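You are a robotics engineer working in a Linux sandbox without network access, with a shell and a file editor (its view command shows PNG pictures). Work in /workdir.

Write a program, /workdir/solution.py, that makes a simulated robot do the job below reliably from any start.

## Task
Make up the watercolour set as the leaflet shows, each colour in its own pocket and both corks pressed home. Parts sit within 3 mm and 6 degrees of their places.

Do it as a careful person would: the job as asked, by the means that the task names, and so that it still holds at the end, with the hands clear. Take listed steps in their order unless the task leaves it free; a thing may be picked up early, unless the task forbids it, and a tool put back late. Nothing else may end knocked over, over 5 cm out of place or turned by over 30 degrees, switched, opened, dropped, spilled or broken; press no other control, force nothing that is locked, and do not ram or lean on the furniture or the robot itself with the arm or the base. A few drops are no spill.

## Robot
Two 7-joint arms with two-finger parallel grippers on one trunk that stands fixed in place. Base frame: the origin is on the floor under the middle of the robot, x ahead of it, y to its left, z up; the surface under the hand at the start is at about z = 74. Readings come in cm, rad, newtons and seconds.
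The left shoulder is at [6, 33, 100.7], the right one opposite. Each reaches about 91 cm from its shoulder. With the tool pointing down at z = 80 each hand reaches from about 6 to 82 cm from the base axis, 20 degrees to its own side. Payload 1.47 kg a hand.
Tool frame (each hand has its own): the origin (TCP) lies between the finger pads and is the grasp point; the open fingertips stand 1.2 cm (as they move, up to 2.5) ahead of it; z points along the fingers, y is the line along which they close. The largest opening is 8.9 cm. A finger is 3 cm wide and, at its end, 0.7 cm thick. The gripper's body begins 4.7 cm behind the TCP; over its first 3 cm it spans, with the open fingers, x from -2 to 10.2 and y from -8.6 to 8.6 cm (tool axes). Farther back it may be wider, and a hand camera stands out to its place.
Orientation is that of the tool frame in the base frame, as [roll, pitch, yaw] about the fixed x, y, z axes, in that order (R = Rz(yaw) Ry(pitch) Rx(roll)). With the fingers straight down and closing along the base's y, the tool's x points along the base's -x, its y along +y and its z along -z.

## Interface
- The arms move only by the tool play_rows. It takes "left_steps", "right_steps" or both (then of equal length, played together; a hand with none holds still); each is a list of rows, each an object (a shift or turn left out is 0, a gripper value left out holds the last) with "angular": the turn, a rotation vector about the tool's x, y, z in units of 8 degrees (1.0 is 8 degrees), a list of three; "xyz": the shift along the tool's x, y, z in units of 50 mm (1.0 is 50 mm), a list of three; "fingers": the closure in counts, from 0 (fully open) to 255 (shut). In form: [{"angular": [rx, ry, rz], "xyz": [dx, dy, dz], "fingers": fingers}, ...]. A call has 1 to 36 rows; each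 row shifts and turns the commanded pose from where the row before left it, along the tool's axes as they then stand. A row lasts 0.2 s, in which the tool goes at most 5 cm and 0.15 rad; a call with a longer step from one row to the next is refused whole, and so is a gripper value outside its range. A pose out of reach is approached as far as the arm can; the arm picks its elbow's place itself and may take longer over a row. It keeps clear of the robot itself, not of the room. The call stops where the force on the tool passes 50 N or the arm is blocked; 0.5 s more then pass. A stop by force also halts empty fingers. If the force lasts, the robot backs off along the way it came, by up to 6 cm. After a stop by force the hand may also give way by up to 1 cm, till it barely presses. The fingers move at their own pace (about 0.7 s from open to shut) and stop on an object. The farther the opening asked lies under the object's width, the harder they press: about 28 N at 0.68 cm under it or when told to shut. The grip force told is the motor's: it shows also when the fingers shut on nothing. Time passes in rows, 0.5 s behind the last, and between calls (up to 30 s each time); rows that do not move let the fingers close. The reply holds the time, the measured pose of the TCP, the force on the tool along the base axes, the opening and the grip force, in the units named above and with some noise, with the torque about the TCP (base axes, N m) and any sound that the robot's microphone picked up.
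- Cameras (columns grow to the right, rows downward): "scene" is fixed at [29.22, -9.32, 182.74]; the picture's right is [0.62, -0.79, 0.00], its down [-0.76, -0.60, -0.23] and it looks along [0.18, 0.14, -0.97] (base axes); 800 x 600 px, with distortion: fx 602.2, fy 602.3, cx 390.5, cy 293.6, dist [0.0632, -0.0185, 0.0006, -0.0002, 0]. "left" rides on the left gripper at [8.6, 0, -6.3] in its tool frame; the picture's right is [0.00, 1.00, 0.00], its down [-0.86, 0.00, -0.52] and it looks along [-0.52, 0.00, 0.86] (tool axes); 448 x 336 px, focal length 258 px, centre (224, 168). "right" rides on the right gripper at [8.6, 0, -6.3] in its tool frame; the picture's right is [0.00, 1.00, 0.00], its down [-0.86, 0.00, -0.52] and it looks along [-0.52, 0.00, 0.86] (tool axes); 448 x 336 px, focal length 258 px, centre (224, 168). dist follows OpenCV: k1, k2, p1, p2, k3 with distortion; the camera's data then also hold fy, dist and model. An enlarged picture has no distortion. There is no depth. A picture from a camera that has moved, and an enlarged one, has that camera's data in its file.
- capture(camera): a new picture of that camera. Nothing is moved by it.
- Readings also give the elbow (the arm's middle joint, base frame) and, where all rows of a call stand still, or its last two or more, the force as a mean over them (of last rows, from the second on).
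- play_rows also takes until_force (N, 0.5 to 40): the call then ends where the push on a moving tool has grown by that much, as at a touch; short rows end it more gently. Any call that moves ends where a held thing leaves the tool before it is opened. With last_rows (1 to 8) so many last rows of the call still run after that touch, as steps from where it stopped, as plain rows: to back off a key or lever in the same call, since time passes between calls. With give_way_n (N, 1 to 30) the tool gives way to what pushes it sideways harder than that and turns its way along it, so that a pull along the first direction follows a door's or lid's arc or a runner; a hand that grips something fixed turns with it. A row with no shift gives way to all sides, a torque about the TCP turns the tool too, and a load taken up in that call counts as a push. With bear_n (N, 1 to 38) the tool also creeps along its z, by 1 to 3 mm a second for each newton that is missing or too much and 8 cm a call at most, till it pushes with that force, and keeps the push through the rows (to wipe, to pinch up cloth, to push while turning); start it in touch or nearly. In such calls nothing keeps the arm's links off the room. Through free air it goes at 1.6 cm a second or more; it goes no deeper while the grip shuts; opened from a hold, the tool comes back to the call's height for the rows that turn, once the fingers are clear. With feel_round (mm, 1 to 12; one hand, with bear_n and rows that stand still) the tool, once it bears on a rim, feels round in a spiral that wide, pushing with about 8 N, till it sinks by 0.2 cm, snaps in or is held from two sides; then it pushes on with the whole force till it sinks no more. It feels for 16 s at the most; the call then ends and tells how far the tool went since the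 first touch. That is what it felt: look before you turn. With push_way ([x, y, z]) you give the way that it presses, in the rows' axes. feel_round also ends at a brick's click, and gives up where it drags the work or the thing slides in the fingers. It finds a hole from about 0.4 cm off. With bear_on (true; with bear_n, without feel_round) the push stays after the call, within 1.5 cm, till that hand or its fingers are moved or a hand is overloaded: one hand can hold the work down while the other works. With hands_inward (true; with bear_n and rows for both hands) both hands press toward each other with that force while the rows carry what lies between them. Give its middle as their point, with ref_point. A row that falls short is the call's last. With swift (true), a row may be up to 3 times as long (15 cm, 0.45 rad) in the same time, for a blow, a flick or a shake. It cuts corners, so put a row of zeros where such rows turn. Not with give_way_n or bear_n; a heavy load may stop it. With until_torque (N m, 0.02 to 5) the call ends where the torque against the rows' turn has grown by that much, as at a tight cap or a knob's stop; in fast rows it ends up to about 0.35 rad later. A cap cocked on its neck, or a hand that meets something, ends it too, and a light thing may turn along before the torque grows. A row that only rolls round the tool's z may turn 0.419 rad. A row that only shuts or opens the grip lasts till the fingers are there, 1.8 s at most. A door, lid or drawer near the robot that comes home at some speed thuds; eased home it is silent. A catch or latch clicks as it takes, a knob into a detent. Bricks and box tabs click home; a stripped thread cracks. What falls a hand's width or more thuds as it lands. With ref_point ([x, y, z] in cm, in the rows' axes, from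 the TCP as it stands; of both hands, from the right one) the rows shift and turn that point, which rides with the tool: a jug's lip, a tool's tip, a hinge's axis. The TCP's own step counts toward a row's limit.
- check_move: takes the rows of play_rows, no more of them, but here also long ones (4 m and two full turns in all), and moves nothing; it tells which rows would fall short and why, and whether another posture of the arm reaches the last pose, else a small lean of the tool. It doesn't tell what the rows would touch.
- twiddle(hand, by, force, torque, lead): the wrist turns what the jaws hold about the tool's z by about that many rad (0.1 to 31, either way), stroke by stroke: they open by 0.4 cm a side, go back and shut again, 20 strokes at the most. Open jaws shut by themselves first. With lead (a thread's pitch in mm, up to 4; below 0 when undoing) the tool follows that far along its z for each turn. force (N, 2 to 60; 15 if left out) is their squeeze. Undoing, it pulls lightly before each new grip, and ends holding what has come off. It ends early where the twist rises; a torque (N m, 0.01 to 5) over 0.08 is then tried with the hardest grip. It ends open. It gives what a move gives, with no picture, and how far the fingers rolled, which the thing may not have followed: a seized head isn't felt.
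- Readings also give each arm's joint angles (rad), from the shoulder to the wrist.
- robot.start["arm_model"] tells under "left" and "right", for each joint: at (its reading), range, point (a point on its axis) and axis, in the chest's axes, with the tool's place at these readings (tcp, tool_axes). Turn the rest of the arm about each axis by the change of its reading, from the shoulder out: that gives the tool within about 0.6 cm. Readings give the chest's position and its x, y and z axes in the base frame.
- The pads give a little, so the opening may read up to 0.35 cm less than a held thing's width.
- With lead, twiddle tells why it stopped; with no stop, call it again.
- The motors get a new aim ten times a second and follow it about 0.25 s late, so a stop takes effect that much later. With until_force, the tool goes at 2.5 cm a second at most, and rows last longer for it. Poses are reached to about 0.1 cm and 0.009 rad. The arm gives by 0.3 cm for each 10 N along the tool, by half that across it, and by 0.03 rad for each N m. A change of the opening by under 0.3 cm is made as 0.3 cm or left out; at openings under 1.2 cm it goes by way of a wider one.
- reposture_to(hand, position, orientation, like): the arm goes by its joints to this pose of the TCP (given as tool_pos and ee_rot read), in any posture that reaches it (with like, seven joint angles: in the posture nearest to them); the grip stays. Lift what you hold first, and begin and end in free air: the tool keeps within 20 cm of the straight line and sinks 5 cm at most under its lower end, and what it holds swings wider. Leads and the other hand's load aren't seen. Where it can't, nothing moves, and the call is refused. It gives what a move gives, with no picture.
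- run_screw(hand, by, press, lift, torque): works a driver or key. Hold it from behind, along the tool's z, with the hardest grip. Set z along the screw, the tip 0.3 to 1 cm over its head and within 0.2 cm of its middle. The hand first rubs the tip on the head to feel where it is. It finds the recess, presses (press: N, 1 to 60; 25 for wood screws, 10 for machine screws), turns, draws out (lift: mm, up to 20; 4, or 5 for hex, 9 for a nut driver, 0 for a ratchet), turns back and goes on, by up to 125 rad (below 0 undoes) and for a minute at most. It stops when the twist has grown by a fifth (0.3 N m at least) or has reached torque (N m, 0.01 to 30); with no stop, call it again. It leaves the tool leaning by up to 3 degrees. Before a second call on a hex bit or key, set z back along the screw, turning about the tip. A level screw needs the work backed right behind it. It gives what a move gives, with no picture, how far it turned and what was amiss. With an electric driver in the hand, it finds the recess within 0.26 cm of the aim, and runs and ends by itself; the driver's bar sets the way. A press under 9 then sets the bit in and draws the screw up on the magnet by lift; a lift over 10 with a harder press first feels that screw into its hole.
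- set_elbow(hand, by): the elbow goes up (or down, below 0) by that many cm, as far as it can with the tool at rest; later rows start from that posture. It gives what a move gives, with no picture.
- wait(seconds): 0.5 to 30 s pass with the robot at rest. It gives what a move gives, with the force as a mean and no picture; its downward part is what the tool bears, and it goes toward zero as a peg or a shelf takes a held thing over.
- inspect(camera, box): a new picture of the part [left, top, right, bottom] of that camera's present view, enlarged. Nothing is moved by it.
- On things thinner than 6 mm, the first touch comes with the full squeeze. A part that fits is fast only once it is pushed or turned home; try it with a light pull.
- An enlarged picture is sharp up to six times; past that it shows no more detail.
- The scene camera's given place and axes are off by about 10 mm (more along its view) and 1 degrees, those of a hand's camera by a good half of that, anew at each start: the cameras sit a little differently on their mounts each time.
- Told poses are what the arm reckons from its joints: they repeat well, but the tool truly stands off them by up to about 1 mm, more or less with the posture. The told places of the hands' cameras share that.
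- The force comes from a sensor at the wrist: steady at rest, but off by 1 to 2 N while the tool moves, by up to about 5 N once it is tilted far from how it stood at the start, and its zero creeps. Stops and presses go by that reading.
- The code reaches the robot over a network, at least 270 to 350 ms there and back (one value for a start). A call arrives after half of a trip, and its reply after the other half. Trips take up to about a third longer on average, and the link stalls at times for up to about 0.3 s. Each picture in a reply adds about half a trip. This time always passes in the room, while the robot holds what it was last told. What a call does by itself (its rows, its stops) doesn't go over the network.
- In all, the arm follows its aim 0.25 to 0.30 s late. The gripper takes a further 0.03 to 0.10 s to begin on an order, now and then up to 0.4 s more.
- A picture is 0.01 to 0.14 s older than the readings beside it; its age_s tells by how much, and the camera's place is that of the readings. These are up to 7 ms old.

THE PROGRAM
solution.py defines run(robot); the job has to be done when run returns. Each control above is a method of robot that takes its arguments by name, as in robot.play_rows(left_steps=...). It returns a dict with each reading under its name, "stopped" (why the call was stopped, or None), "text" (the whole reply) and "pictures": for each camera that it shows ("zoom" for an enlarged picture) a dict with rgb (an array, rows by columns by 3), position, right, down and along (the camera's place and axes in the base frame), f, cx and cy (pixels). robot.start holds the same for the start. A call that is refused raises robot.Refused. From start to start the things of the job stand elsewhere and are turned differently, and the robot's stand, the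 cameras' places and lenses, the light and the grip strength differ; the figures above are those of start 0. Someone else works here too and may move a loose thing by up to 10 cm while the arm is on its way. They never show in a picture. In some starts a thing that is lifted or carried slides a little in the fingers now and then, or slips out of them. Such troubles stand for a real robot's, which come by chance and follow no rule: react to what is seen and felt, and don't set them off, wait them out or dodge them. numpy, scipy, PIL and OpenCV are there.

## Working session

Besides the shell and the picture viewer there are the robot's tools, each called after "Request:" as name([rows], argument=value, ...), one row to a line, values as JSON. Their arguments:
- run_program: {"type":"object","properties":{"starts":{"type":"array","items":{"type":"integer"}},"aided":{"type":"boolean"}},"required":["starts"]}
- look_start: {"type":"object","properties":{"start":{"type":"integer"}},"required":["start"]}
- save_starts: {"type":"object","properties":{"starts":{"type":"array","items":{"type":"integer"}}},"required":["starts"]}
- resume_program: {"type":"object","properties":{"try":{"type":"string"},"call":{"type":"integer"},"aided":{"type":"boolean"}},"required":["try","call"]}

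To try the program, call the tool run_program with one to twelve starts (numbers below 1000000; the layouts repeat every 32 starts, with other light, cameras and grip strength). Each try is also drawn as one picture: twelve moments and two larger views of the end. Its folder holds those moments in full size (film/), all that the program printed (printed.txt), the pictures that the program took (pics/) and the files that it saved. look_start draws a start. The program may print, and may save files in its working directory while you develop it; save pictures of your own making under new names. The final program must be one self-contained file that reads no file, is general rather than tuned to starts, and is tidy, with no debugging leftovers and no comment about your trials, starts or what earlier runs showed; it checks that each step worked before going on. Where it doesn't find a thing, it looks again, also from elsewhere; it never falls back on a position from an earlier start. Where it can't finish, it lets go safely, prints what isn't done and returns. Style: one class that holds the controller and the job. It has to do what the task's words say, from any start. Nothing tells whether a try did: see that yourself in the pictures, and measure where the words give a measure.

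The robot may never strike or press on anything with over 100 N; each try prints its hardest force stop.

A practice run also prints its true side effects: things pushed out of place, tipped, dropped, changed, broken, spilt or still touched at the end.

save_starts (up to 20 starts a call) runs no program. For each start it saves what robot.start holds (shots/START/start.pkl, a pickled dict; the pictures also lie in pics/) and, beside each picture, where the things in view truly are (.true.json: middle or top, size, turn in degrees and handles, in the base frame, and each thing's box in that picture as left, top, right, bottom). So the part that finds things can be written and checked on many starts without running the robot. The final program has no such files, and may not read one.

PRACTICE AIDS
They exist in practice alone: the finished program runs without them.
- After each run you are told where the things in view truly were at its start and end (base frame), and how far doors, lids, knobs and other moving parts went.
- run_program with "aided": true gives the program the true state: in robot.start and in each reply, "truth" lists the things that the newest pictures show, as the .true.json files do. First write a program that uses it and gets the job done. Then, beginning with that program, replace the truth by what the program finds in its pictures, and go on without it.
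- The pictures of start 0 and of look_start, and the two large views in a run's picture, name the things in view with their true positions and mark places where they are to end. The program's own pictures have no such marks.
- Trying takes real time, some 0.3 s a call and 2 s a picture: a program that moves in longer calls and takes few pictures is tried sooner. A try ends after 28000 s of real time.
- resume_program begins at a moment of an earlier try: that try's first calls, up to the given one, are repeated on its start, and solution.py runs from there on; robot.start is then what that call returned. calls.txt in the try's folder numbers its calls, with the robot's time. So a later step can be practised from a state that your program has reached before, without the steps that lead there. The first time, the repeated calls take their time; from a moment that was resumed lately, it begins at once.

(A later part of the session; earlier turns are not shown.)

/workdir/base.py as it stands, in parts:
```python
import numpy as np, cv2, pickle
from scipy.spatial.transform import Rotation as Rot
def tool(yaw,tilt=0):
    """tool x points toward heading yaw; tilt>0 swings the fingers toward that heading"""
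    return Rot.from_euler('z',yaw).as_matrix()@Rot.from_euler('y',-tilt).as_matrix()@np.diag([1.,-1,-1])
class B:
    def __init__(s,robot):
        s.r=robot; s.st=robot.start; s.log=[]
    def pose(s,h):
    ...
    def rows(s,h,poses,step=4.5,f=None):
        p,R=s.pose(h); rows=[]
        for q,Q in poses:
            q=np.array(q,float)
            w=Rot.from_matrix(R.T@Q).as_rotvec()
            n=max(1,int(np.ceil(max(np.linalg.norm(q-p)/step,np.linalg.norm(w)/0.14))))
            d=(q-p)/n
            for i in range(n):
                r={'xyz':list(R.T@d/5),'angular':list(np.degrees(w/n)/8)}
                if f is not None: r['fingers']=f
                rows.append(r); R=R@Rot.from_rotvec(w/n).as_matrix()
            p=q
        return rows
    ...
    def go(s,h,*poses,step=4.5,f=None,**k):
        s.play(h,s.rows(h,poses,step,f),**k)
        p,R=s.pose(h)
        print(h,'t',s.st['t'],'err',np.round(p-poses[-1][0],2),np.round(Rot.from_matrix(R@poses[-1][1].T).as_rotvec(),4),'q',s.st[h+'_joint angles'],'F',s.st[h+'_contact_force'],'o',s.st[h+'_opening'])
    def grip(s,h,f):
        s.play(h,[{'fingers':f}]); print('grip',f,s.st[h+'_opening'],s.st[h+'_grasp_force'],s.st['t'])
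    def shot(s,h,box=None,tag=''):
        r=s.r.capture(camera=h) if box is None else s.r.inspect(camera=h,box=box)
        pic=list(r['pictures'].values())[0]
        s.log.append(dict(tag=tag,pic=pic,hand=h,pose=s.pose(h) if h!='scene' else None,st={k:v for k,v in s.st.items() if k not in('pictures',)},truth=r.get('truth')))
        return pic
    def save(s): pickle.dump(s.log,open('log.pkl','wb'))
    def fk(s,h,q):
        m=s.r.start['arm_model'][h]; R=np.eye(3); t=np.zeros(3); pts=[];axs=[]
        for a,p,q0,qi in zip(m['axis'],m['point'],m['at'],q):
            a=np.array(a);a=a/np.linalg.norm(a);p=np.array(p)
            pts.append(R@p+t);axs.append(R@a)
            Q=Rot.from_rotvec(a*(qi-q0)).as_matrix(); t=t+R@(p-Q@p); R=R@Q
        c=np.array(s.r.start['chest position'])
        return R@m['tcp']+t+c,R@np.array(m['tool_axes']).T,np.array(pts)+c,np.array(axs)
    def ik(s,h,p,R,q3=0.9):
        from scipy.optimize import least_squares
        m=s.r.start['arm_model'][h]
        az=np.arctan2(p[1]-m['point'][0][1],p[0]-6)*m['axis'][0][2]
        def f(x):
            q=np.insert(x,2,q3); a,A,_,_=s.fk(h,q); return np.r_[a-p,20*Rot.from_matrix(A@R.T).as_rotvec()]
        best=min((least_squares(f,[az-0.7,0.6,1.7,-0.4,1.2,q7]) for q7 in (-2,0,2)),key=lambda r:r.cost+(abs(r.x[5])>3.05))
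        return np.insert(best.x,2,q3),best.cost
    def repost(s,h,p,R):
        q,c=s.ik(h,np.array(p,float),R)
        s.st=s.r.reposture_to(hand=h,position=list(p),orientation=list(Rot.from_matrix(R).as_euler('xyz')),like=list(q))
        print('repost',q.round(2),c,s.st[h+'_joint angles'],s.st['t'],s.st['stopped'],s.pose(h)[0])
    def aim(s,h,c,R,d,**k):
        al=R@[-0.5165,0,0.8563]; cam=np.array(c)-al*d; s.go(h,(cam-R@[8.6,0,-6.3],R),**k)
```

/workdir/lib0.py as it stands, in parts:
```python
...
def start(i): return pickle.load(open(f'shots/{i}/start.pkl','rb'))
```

View /workdir/pics/a.png

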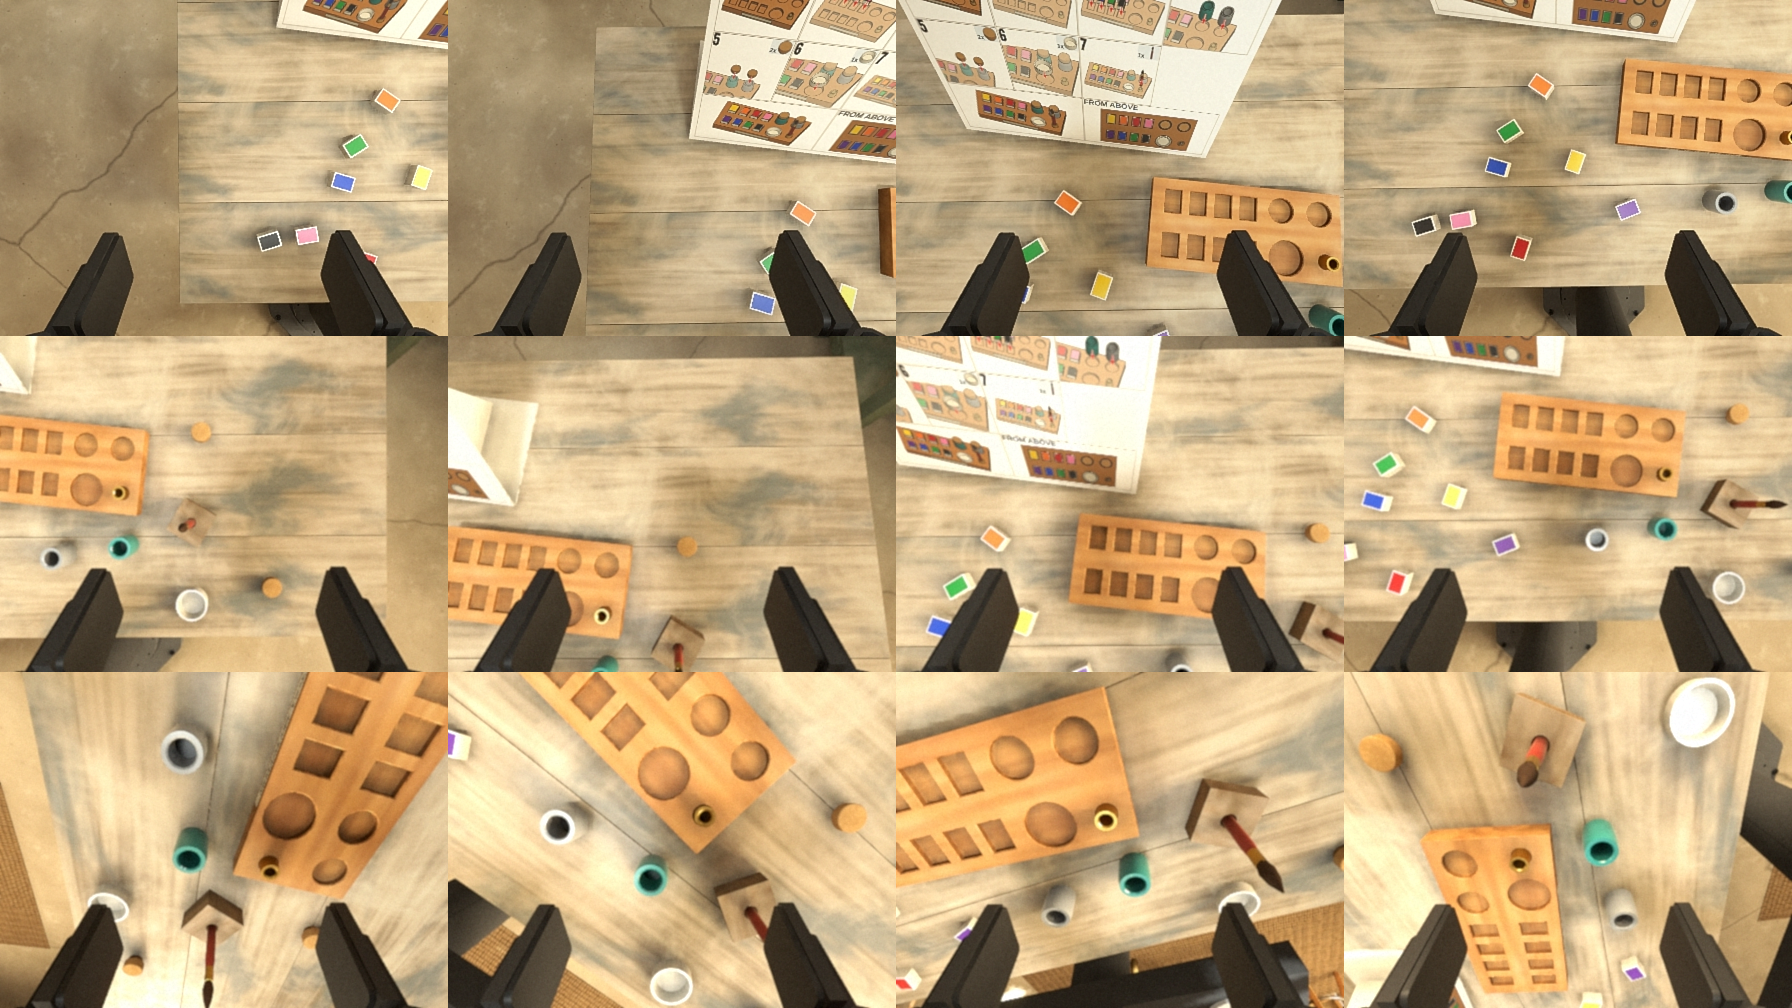

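```bash
cd /workdir; cat > ef.py <<'E'
import numpy as np,cv2,pickle
from scipy.optimize import least_squares
from scipy.spatial.transform import Rotation as Rot
np.set_printoptions(suppress=True,precision=3,linewidth=200)
def rect(cx,cy,w,h,z,step=0.4):
    P=[];T=[]
    for sx in(-1,1):
        for t in np.linspace(-h/2+.3,h/2-.3,max(3,int(h/step))): P.append((cx+sx*w/2,cy+t,z));T.append((0,sx,0))
        for t in np.linspace(-w/2+.3,w/2-.3,max(3,int(w/step))): P.append((cx+t,cy+sx*h/2,z));T.append((-sx,0,0))
    return np.array(P),np.array(T,float)
def ring(cx,cy,r,z,n=32):
    a=np.arange(n)*2*np.pi/n
    return np.c_[cx+r*np.cos(a),cy+r*np.sin(a),z+0*a],np.c_[-np.sin(a),np.cos(a),0*a]
G0=np.array([-11.65,4,3.36,2.8,3.8,5.57,11.57,3.6,2.0,6.35,-3.55,2.7])
def block(g=G0):
    x0,dx,y,w,h,j1,j2,jy,jr,ddx,ddy,dr=g
    P0=rect(0,0,2.8,3.8,0)
    L=[rect(0,0,30,14,0)]+[(P0[0]*[w/2.8,h/3.8,1]+[x0+i*dx,s*y,0],P0[1]) for i in range(4) for s in(-1,1)]+[ring(j1,jy,jr,0),ring(j2,jy,jr,0),ring(ddx,ddy,dr,0)]
    return np.vstack([l[0] for l in L]),np.vstack([l[1] for l in L])
def cam(P): return np.array(P['position']),Rot.from_matrix(np.c_[P['right'],P['down'],P['along']]).as_matrix()
def proj(P,C,R,X):
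    v=(X-C)@R; return v[:,:2]/v[:,2:]*P['f']+[P['cx'],P['cy']]
def edges(P,C,R,X,T,r):
    im=P.setdefault('im',cv2.GaussianBlur(P['rgb'].astype(np.float32),(0,0),0.7))
    u=proj(P,C,R,X);t=proj(P,C,R,X+.01*T)-u;t/=np.linalg.norm(t,axis=1)[:,None];n=np.c_[t[:,1],-t[:,0]]
    s=np.arange(-r-1,r+1.01,.5)
    prof=0
    for k in(-1,0,1):
        m=(u[:,None]+s[None,:,None]*n[:,None]+k*t[:,None]-0.5).astype(np.float32)
        prof=prof+cv2.remap(im,m[...,0],m[...,1],cv2.INTER_LINEAR)/3
    g=np.linalg.norm(prof[:,2:]-prof[:,:-2],axis=2);s=s[1:-1]
    k=np.argmax((g*np.exp(-.5*(s/r)**2))[:,1:-1],1)+1;i=np.arange(len(u))
    for _ in range(2):
        k=np.clip(k+np.argmax([g[i,k-1],g[i,k],g[i,k+1]],0)-1,1,len(s)-2)
    a,b,c=g[i,k-1],g[i,k],g[i,k+1]
    d=s[k]+.25*(a-c)/np.minimum(a-2*b+c,-1e-6)
    ok=(b>=a)&(b>=c)&(b>3)&(u>r+2).all(1)&(u<np.array([448,336])-r-2).all(1)&(cv2.remap(im.max(2),u[None,:,0].astype('f'),u[None,:,1].astype('f'),1)[0]>55)
    return ok,u+d[:,None]*n,n
def place(X,b): return X@Rot.from_euler('z',b[2]).as_matrix().T+[b[0],b[1],76.6]
def pnp(P,b,g=G0):
    C,R=cam(P);X,T=block(g);X=place(X,b);T=T@Rot.from_euler('z',b[2]).as_matrix().T
    k=P['f']/258
    best=max(((np.minimum(score(P,C+[dx,dy,0],R,X),30).sum(),dx,dy) for dx in np.arange(-1.6,1.7,.1) for dy in np.arange(-1.6,1.7,.1)))
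    C=C+[best[1],best[2],0]
    for r in (5*k,3*k,2*k,2):
        ok,m,n=edges(P,C,R,X,T,r)
        if ok.sum()<150: return None
        f=lambda x:((proj(P,C+x[:3],R@Rot.from_rotvec(x[3:]).as_matrix(),X[ok])-m[ok])*n[ok]).sum(1)
        s=least_squares(f,np.zeros(6),loss='cauchy',f_scale=r/5,x_scale=[1,1,1,.03,.03,.03]);C=C+s.x[:3];R=R@Rot.from_rotvec(s.x[3:]).as_matrix()
    return C,R,ok,m,n,np.median(abs(s.fun))
def score(P,C,R,X):
    if 'gm' not in P:
        im=cv2.GaussianBlur(P['rgb'].astype(np.float32),(0,0),1);P['gm']=np.sqrt((cv2.Sobel(im,-1,1,0)**2+cv2.Sobel(im,-1,0,1)**2).sum(2))/4
    u=proj(P,C,R,X).astype('f')-.5;return cv2.remap(P['gm'],u[None,:,0],u[None,:,1],1)[0]
E
cat > t1.py <<'E'
from ef import *
b=(50.7,-6.5,np.radians(100))
L=[l for r in('004','005') for l in pickle.load(open(f'runs/{r}_start0/log.pkl','rb')) if l['tag'] in('block','top','obl')]
F=[pnp(l['pic'],b) for l in L];print([(f[2].sum(),round(f[5],2)) for f in F])
def f(x):
    X=place(block(x[:12])[0],b);o=[]
    for i,(l,(C,R,ok,m,n,_)) in enumerate(zip(L,F)):
        y=x[12+6*i:18+6*i];o.append(((proj(l['pic'],C+y[:3],R@Rot.from_rotvec(y[3:]).as_matrix(),X[ok])-m[ok])*n[ok]).sum(1))
    return np.concatenate(o)
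s=least_squares(f,np.r_[G0,np.zeros(6*len(L))],loss='cauchy',f_scale=.4,x_scale='jac');print(s.x[:12],np.median(abs(s.fun)))
g=s.x[:12]
F=[pnp(l['pic'],b,g) for l in L]
for src in('cam','tool'):
    def pose(l):
        if src=='cam': return cam(l['pic'])
        p,R=l['pose'];return p+R@[8.6,0,-6.3],R@Rot.from_matrix(np.c_[[0,1,0],[-.8563,0,-.5165],[-.5165,0,.8563]]).as_matrix()
    def f(x):
        X=place(block(g)[0],x[:3])+[0,0,x[9]];o=[]
        for l,(C,R,ok,m,n,_) in zip(L,F):
            C,R=pose(l);o.append(((proj(l['pic'],C+R@x[3:6],R@Rot.from_rotvec(x[6:9]).as_matrix(),X[ok])-m[ok])*n[ok]).sum(1))
        f.o=o;return np.concatenate(o)
    s=least_squares(f,np.r_[b,np.zeros(7)],loss='cauchy',f_scale=.4,x_scale='jac');print(src,s.x,np.median(abs(s.fun)),[round(np.median(abs(o)),2) for o in f.o])
    if src=='cam': pickle.dump((s.x,g),open('cal0.pkl','wb'))
E
python3 t1.py | sed 's/np.float64//g;s/np.int64//g'
```

```text
[((556), (0.21)), ((556), (0.21)), ((556), (0.26)), ((556), (0.22)), ((556), (0.21)), ((554), (0.18)), ((556), (0.2)), ((356), (0.26)), ((312), (0.18)), ((191), (0.25))]
[-11.618   3.998   3.393   2.773   3.754   5.57   11.571   3.589   1.987   6.371  -3.616   2.69 ] 0.18530173896257285
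cam [50.683 -6.406  1.742 -0.06  -0.409 -1.133 -0.002  0.019  0.002  0.019] 0.26977925441780126 [(0.29), (0.26), (0.26), (0.23), (0.23), (0.23), (0.23), (0.37), (0.41), (0.65)]
tool [50.671 -6.413  1.745 -0.134 -0.331 -1.116  0.001  0.021 -0.001 -0.053] 0.29248194927676396 [(0.24), (0.18), (0.23), (0.39), (0.21), (0.21), (0.58), (0.82), (0.49), (0.61)]
```

```bash
cd /workdir; python3 - <<'E'
s=open('/workdir/base.py').read()
s=s.replace("import numpy as np, cv2, pickle","import numpy as np, cv2, pickle\nLOG=open('out.txt','w')\ndef print(*a): LOG.write(' '.join(map(str,a))+'\\n'); LOG.flush()")
s=s.replace("s.log=[]","s.log=[]; s.cmd={h:s.pose(h) for h in('left','right')}")
s=s.replace("p,R=s.pose(h); rows=[]","p,R=s.cmd[h]; rows=[]").replace("            p=q\n","            p=q\n        s.cmd[h]=(p,R)\n")
s=s.replace("hand=h,pose=","hand=h,cmd=s.cmd.get(h),pose=")
i=s.index("    def ik");j=s.index("    def repost")
s=s[:i]+'''    def ik(s,h,p,R,sw=0.6):
        from scipy.optimize import least_squares
        m=s.r.start['arm_model'][h]; side=1 if h=='left' else -1
        az=np.arctan2(p[1]-m['point'][0][1],p[0]-6)*m['axis'][0][2]
        def f(q):
            a,A,P,_=s.fk(h,q); w=P[4]-P[0]; w/=np.linalg.norm(w); lat=np.cross([0,0,side],w);lat/=np.linalg.norm(lat);up=np.cross(w,lat)*side;e=P[3]-P[0]
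            return np.r_[a-p,20*Rot.from_matrix(A@R.T).as_rotvec(),10*(np.arctan2(e@lat,e@up)-sw)]
        best=least_squares(f,[az-1,0.7,1.4,1.7,-0.6,1.3,0.5])
        return best.x,best.cost
'''+s[j:]
s=s.replace("        print('repost'","        s.cmd[h]=(np.array(p,float),R)\n        print('repost'")
open('/workdir/base.py','w').write(s)
E
cat base.py > solution.py; cat >> solution.py <<'E'
def run(robot):
    b=B(robot); D=np.radians; h='right'
    for h,s in (('left',1),('right',-1)):
        p,R=b.pose(h); b.go(h,([p[0],p[1],110],R),([48,s*42,110],R))
        b.repost(h,[52,s*40,108],tool(0))
    rng=np.random.default_rng(0)
    c=np.array([50.7,-6.5,76.6]);R=tool(D(10))
    b.aim(h,c,R,26)
    for i in range(20):
        b.aim(h,c+rng.uniform(-1,1,3)*(0.3 if i<8 else 2),R if i<14 else tool(D(10+rng.uniform(-10,10))),18); b.shot(h,tag='t')
        if i%5==0: b.st=robot.wait(seconds=1); b.shot(h,tag='w')
    b.save()
    b.go('right',([45,-10,105],tool(D(60),D(45))))
    b.go('right',([45,-3,105],tool(D(90),D(100))))
    b.go('left',([45,38,100],tool(D(0))))
    b.shot('right',[100,0,340,180],tag='hand')
    b.go('left',([45,38,100],tool(D(-90))));b.grip('left',120)
    b.shot('right',[100,0,340,180],tag='hand')
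    b.save()
E
```

```text
(no output)
```

Request:
run_program(starts=[0])

```text
start 0: the program ran to its end; ended at 73 s after 60 calls; force stops 0; side effects: none; picture: runs/008_start0/film.png
truly, at the start (base frame, cm): beech paint block middle [50.7, -6.5, 76.1], turned 100.0 degrees; yellow paint pan middle [69.2, 8.4, 74.9], turned -95.0 degrees; orange paint pan middle [68.7, 20.5, 74.9], turned -88.0 degrees; red paint pan middle [48.4, 22.7, 74.9], turned -2.0 degrees; pink paint pan middle [54.9, 38.1, 74.9], turned 128.0 degrees; purple paint pan middle [37.3, 21.3, 74.9], turned 136.0 degrees; blue paint pan middle [35.7, 0.2, 74.9], turned 96.0 degrees; green paint pan middle [57.2, 15.5, 74.9], turned 107.0 degrees; black paint pan middle [63.6, 34.4, 74.9], turned -101.0 degrees; teal water jar middle [64.0, 1.1, 76.0], turned 179.0 degrees; grey water jar middle [40.2, -31.2, 76.0], turned -14.0 degrees; mixing dish middle [42.2, -46.0, 74.9], turned 98.0 degrees; wash brush middle [56.0, -30.9, 80.9], turned -73.0 degrees; cork stopper middle [68.6, -9.8, 75.0], turned 78.0 degrees; cork stopper middle [36.6, -9.6, 75.0], turned 64.0 degrees; drilled brush block middle [56.0, -30.9, 75.5], turned -73.0 degrees
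truly, at the end (base frame, cm): beech paint block middle [50.7, -6.5, 76.1], turned 100.0 degrees; yellow paint pan middle [69.2, 8.4, 74.9], turned -95.0 degrees; orange paint pan middle [68.7, 20.5, 74.9], turned -88.0 degrees; red paint pan middle [48.4, 22.7, 74.9], turned -2.0 degrees; pink paint pan middle [54.9, 38.1, 74.9], turned 128.0 degrees; purple paint pan middle [37.3, 21.3, 74.9], turned 136.0 degrees; blue paint pan middle [35.7, 0.2, 74.9], turned 96.0 degrees; green paint pan middle [57.2, 15.5, 74.9], turned 107.0 degrees; black paint pan middle [63.6, 34.4, 74.9], turned -101.0 degrees; teal water jar middle [64.0, 1.1, 76.0], turned 179.0 degrees; mixing dish middle [42.2, -46.0, 74.9], turned 98.0 degrees; wash brush middle [56.0, -30.9, 80.9], turned -73.0 degrees; cork stopper middle [68.6, -9.8, 75.0], turned 78.0 degrees; cork stopper middle [36.6, -9.6, 75.0], turned 64.0 degrees; drilled brush block middle [56.0, -30.9, 75.5], turned -73.0 degrees
```

```bash
cd /workdir; d=$(ls -d runs/*_start0 | tail -1); grep repost $d/out.txt; cat > t2.py <<E
from ef import *
b=(50.7,-6.5,np.radians(100));g=np.array([-11.6,4,3.4,2.8,3.8,5.6,11.6,3.6,2,6.4,-3.6,2.7])
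A=pickle.load(open('$d/log.pkl','rb'));L=[l for l in A if l['tag']!='hand']
M=Rot.from_matrix(np.c_[[0,1,0],[-.8563,0,-.5165],[-.5165,0,.8563]]).as_matrix()
x0,_=pickle.load(open('cal0.pkl','rb'))
F=[]
for l in L:
    C,R=cam(l['pic']);C=C+R@x0[3:6];R=R@Rot.from_rotvec(x0[6:9]).as_matrix()
    F.append(pnp(dict(l['pic'],position=C,right=R[:,0],down=R[:,1],along=R[:,2]),b,g))
for src in('cam','pose','cmd'):
    def pose(l):
        if src=='cam': return cam(l['pic'])
        p,R=l[src];return p+R@[8.6,0,-6.3],(R if src=='pose' else l['pose'][1])@M
    def f(x):
        X=place(block(g)[0],b);o=[]
        for l,(C,R,ok,m,n,_) in zip(L,F):
            C,R=pose(l);R=R@Rot.from_rotvec(x[3:6]).as_matrix();C=C+R@x[:3]
            o.append((np.array([50.7,-6.5,76.6])-C)@R-(np.array([50.7,-6.5,76.6])-F[len(o)][0])@F[len(o)][1])
        return np.concatenate(o)
    s=least_squares(f,np.zeros(6));r=s.fun.reshape(-1,3);print(src,r.std(0));print((r.T*100).round().astype(int))
p=lambda l:(cam(l['pic'])[0]-cam(l['pic'])[1]@M.T@[8.6,0,-6.3])
print((np.array([p(l)-l['cmd'][0] for l in L]).T*100).round().astype(int));print((np.array([l['pose'][0]-l['cmd'][0] for l in L]).T*100).round().astype(int))
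ims=[]
for l in A[-2:]:
    P=l['pic'];im=cv2.resize(P['rgb'][...,::-1],None,fx=2,fy=2);C,R=cam(P);C=C+R@x0[3:6];R=R@Rot.from_rotvec(x0[6:9]).as_matrix()
    for x in range(-12,13,2):
        for z in range(-4,28,2):
            u=proj(P,C,R,np.array([[45+x,38,100+z]]))[0]*2;cv2.circle(im,tuple(u.astype(int)),3 if x*z==0 else (2 if x%10==0 or z%10==0 else 1),(0,0,255),-1)
    ims.append(im)
cv2.imwrite('pics/a.png',np.hstack(ims))
E
python3 t2.py
```

```text
repost [-1.65  0.47  1.81  1.75 -0.45  1.52  0.21] 3.6714216417404827e-25 [-1.66, 0.466, 1.817, 1.749, -0.452, 1.52, 0.204] 7.4 None [ 51.93  40.01 108.01]
repost [-1.65  0.47  1.81  1.75 -0.46  1.52  0.21] 3.6640451012317295e-25 [-1.655, 0.464, 1.81, 1.745, -0.45, 1.522, 0.206] 14.0 None [ 52.02 -40.03 108.  ]
cam [0.014 0.014 0.038]
[[ 1  1  0  0  2 -1 -2 -2 -1 -1  0  0 -1 -1  1  0  1  0  4  2  1 -2 -2 -1]
 [-1  0  0 -1 -2 -1  0  1  0  0  1 -1 -4 -3  0  1  0  1  1  2  2  0  0  1]
 [ 1  1  2  2  3  3  3  3  4  5  3  1  0  0  1  4 -6 -1 -8 -8 -1 -3 -2 -7]]
pose [0.032 0.02  0.051]
[[ -3   0   5  -1   2   1  -2  -1  -1   1   3   5  -3  -1  -1 -10  -5   1   4   2   0   1  -1   1]
 [ -1   1  -2   1  -2  -2   0  -1  -2  -1   1   0   0  -1  -2   4   5  -2  -1   0   1  -1   3   2]
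 [  9   2   4   4   2   2   5   5   2   3   6   1   0   1  -3   4  -5  -5 -11  -8   2  -6  -3 -10]]
cmd [0.025 0.04  0.042]
[[-2 -1  0 -3 -1 -3 -2 -2 -5  2 -3  4  0  0  0  3  3  1  3  2  0 -1  5  2]
 [-2 -2 -2 -3 -5 -3 -3 -3 -5 -4  2 -4 -1 -2  1  9  8  0  2  2  5  1  7  1]
 [ 7  4  3  3 -1  1  2  2  4  3  8 -1  0  0  0  2 -7 -1 -8 -7  0 -4 -4 -7]]
[[-2  0  2 -1  3  2  4  4  2  5 -4  5 -2 -1  0 -3 -5  0 -2 -1 -2  0 -2  1]
 [ 2  2  1  3  4  3  1  2  5 -1  5  0  1  1  4  5  2  3  1  1  2  5 -3  1]
 [-3 -2  1  1  4  3  2  1  0  2 -1  1  2  2  2  5  5  2  1  1  0  0  6  0]]
[[ 0 -1 -2  1  1 -1  3  2 -2  1 -5  4 -1 -1 -5  1 -1 -7 -6 -4 -3 -4 -4  0]
 [-2  1  5  2  3  4  0  1  5  0  6  3 -3  0 -1 -7 -4  1  0  0  2  7 -3  2]
 [-1 -6 -1 -3 -1 -1 -1 -1 -5 -3 -3 -5 -4 -2 -4  0 -1 -5 -3 -2 -2 -6 -1 -7]]
```

View /workdir/pics/a.png

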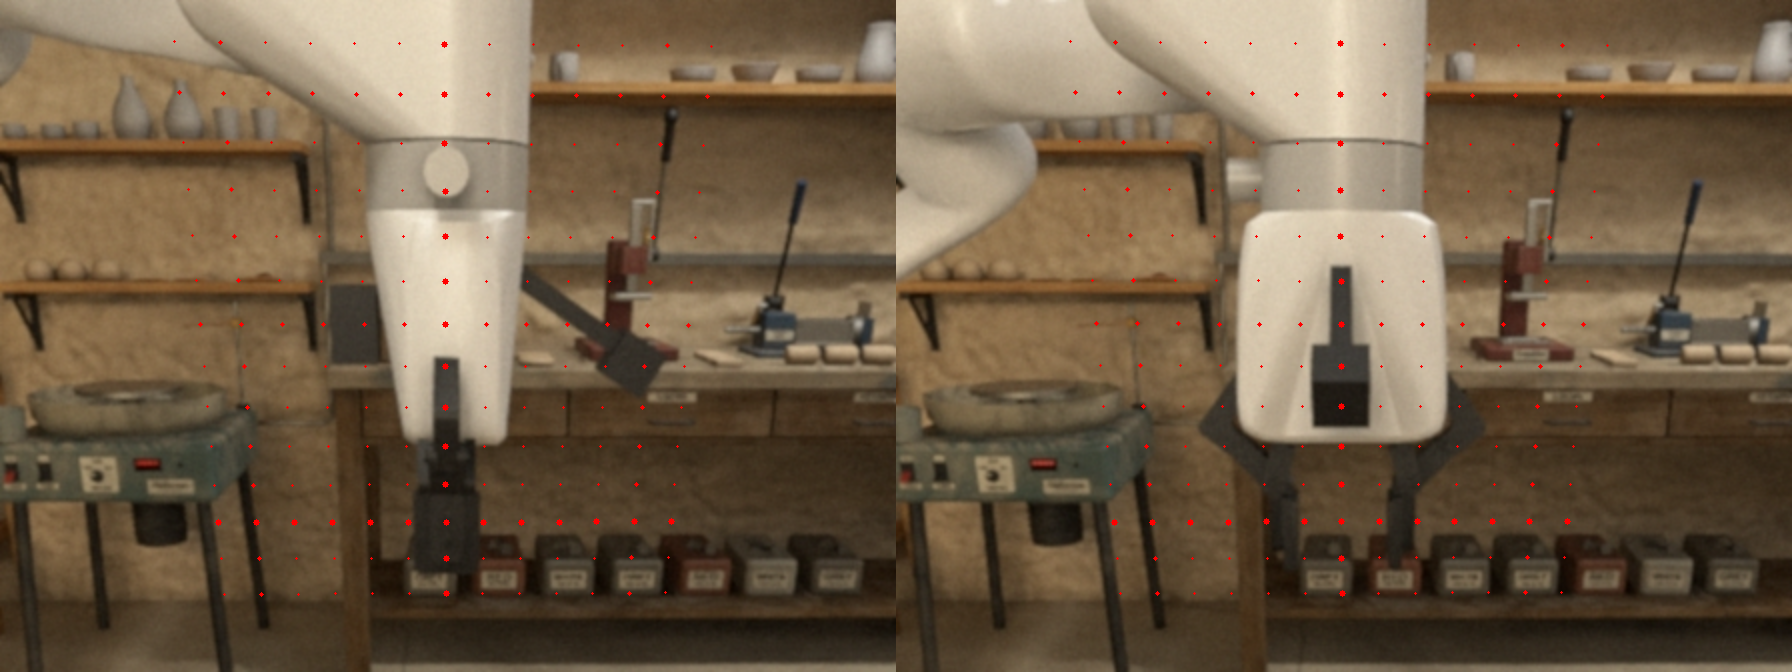

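```bash
cd /workdir; cat > t3.py <<'E'
from ef import *
x0,_=pickle.load(open('cal0.pkl','rb'))
L={l['tag']:l for l in pickle.load(open('runs/005_start0/log.pkl','rb'))}
def CR(P):
    C,R=cam(P);return C+R@x0[3:6],R@Rot.from_rotvec(x0[6:9]).as_matrix()
def side(tag,c,rs,zs,s,tiles):
    P=L[tag]['pic'];C,R=CR(P);im=cv2.resize(P['rgb'][...,::-1],None,fx=2,fy=2,interpolation=cv2.INTER_CUBIC)
    im=cv2.convertScaleAbs(im,alpha=1.4)
    def fit(c,r,z):
        for k in (25,10,5,3):
            X,T=ring(c[0],c[1],r,z,64);ok,m,n=edges(P,C,R,X,T,k)
            s=least_squares(lambda x:((proj(P,C,R,ring(x[0],x[1],x[2],z,64)[0][ok])-m[ok])*n[ok]).sum(1),[*c,r],loss='cauchy',f_scale=k/6);c=s.x[:2];r=s.x[2]
        return c,r
    if s: c,r=fit(c,rs[0],zs[0]);print(tag,c,r)
    for r,z in zip(rs,zs):
        for u in proj(P,C,R,ring(c[0],c[1],r,z,36)[0])*2: cv2.circle(im,tuple(u.round().astype(int)),1,(0,255,0),-1)
    tiles.append(im)
t=[]
side('cork',(36.6,-9.6),(1.6,1.6,1.15),(76.1,74.9,74.0),1,t)
side('jar',(40.2,-31.2),(1.8,1.4,1.2,1.9),(78,78,77.8,77.6),1,t)
side('brush',(56,-30.9),(.7,.6,.6,.55,.65,.01),(77,80,82.5,84,85,87.2),0,t)
a=np.radians(100);c=np.array([50.683,-6.406])+np.array([[np.cos(1.742),-np.sin(1.742)],[np.sin(1.742),np.cos(1.742)]])@[12.6,-3.6]
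side('obl',c,(1.1,.95,.7,1.15),(78.2,78.2,77.9,76.6),0,t)
cv2.imwrite('pics/a.png',np.vstack([np.hstack(t[:2]),np.hstack(t[2:])]))
E
python3 t3.py
```

```text
cork [36.45  -9.533] 1.652099578134688
jar [ 40.141 -31.295] 1.8110670780190765
```

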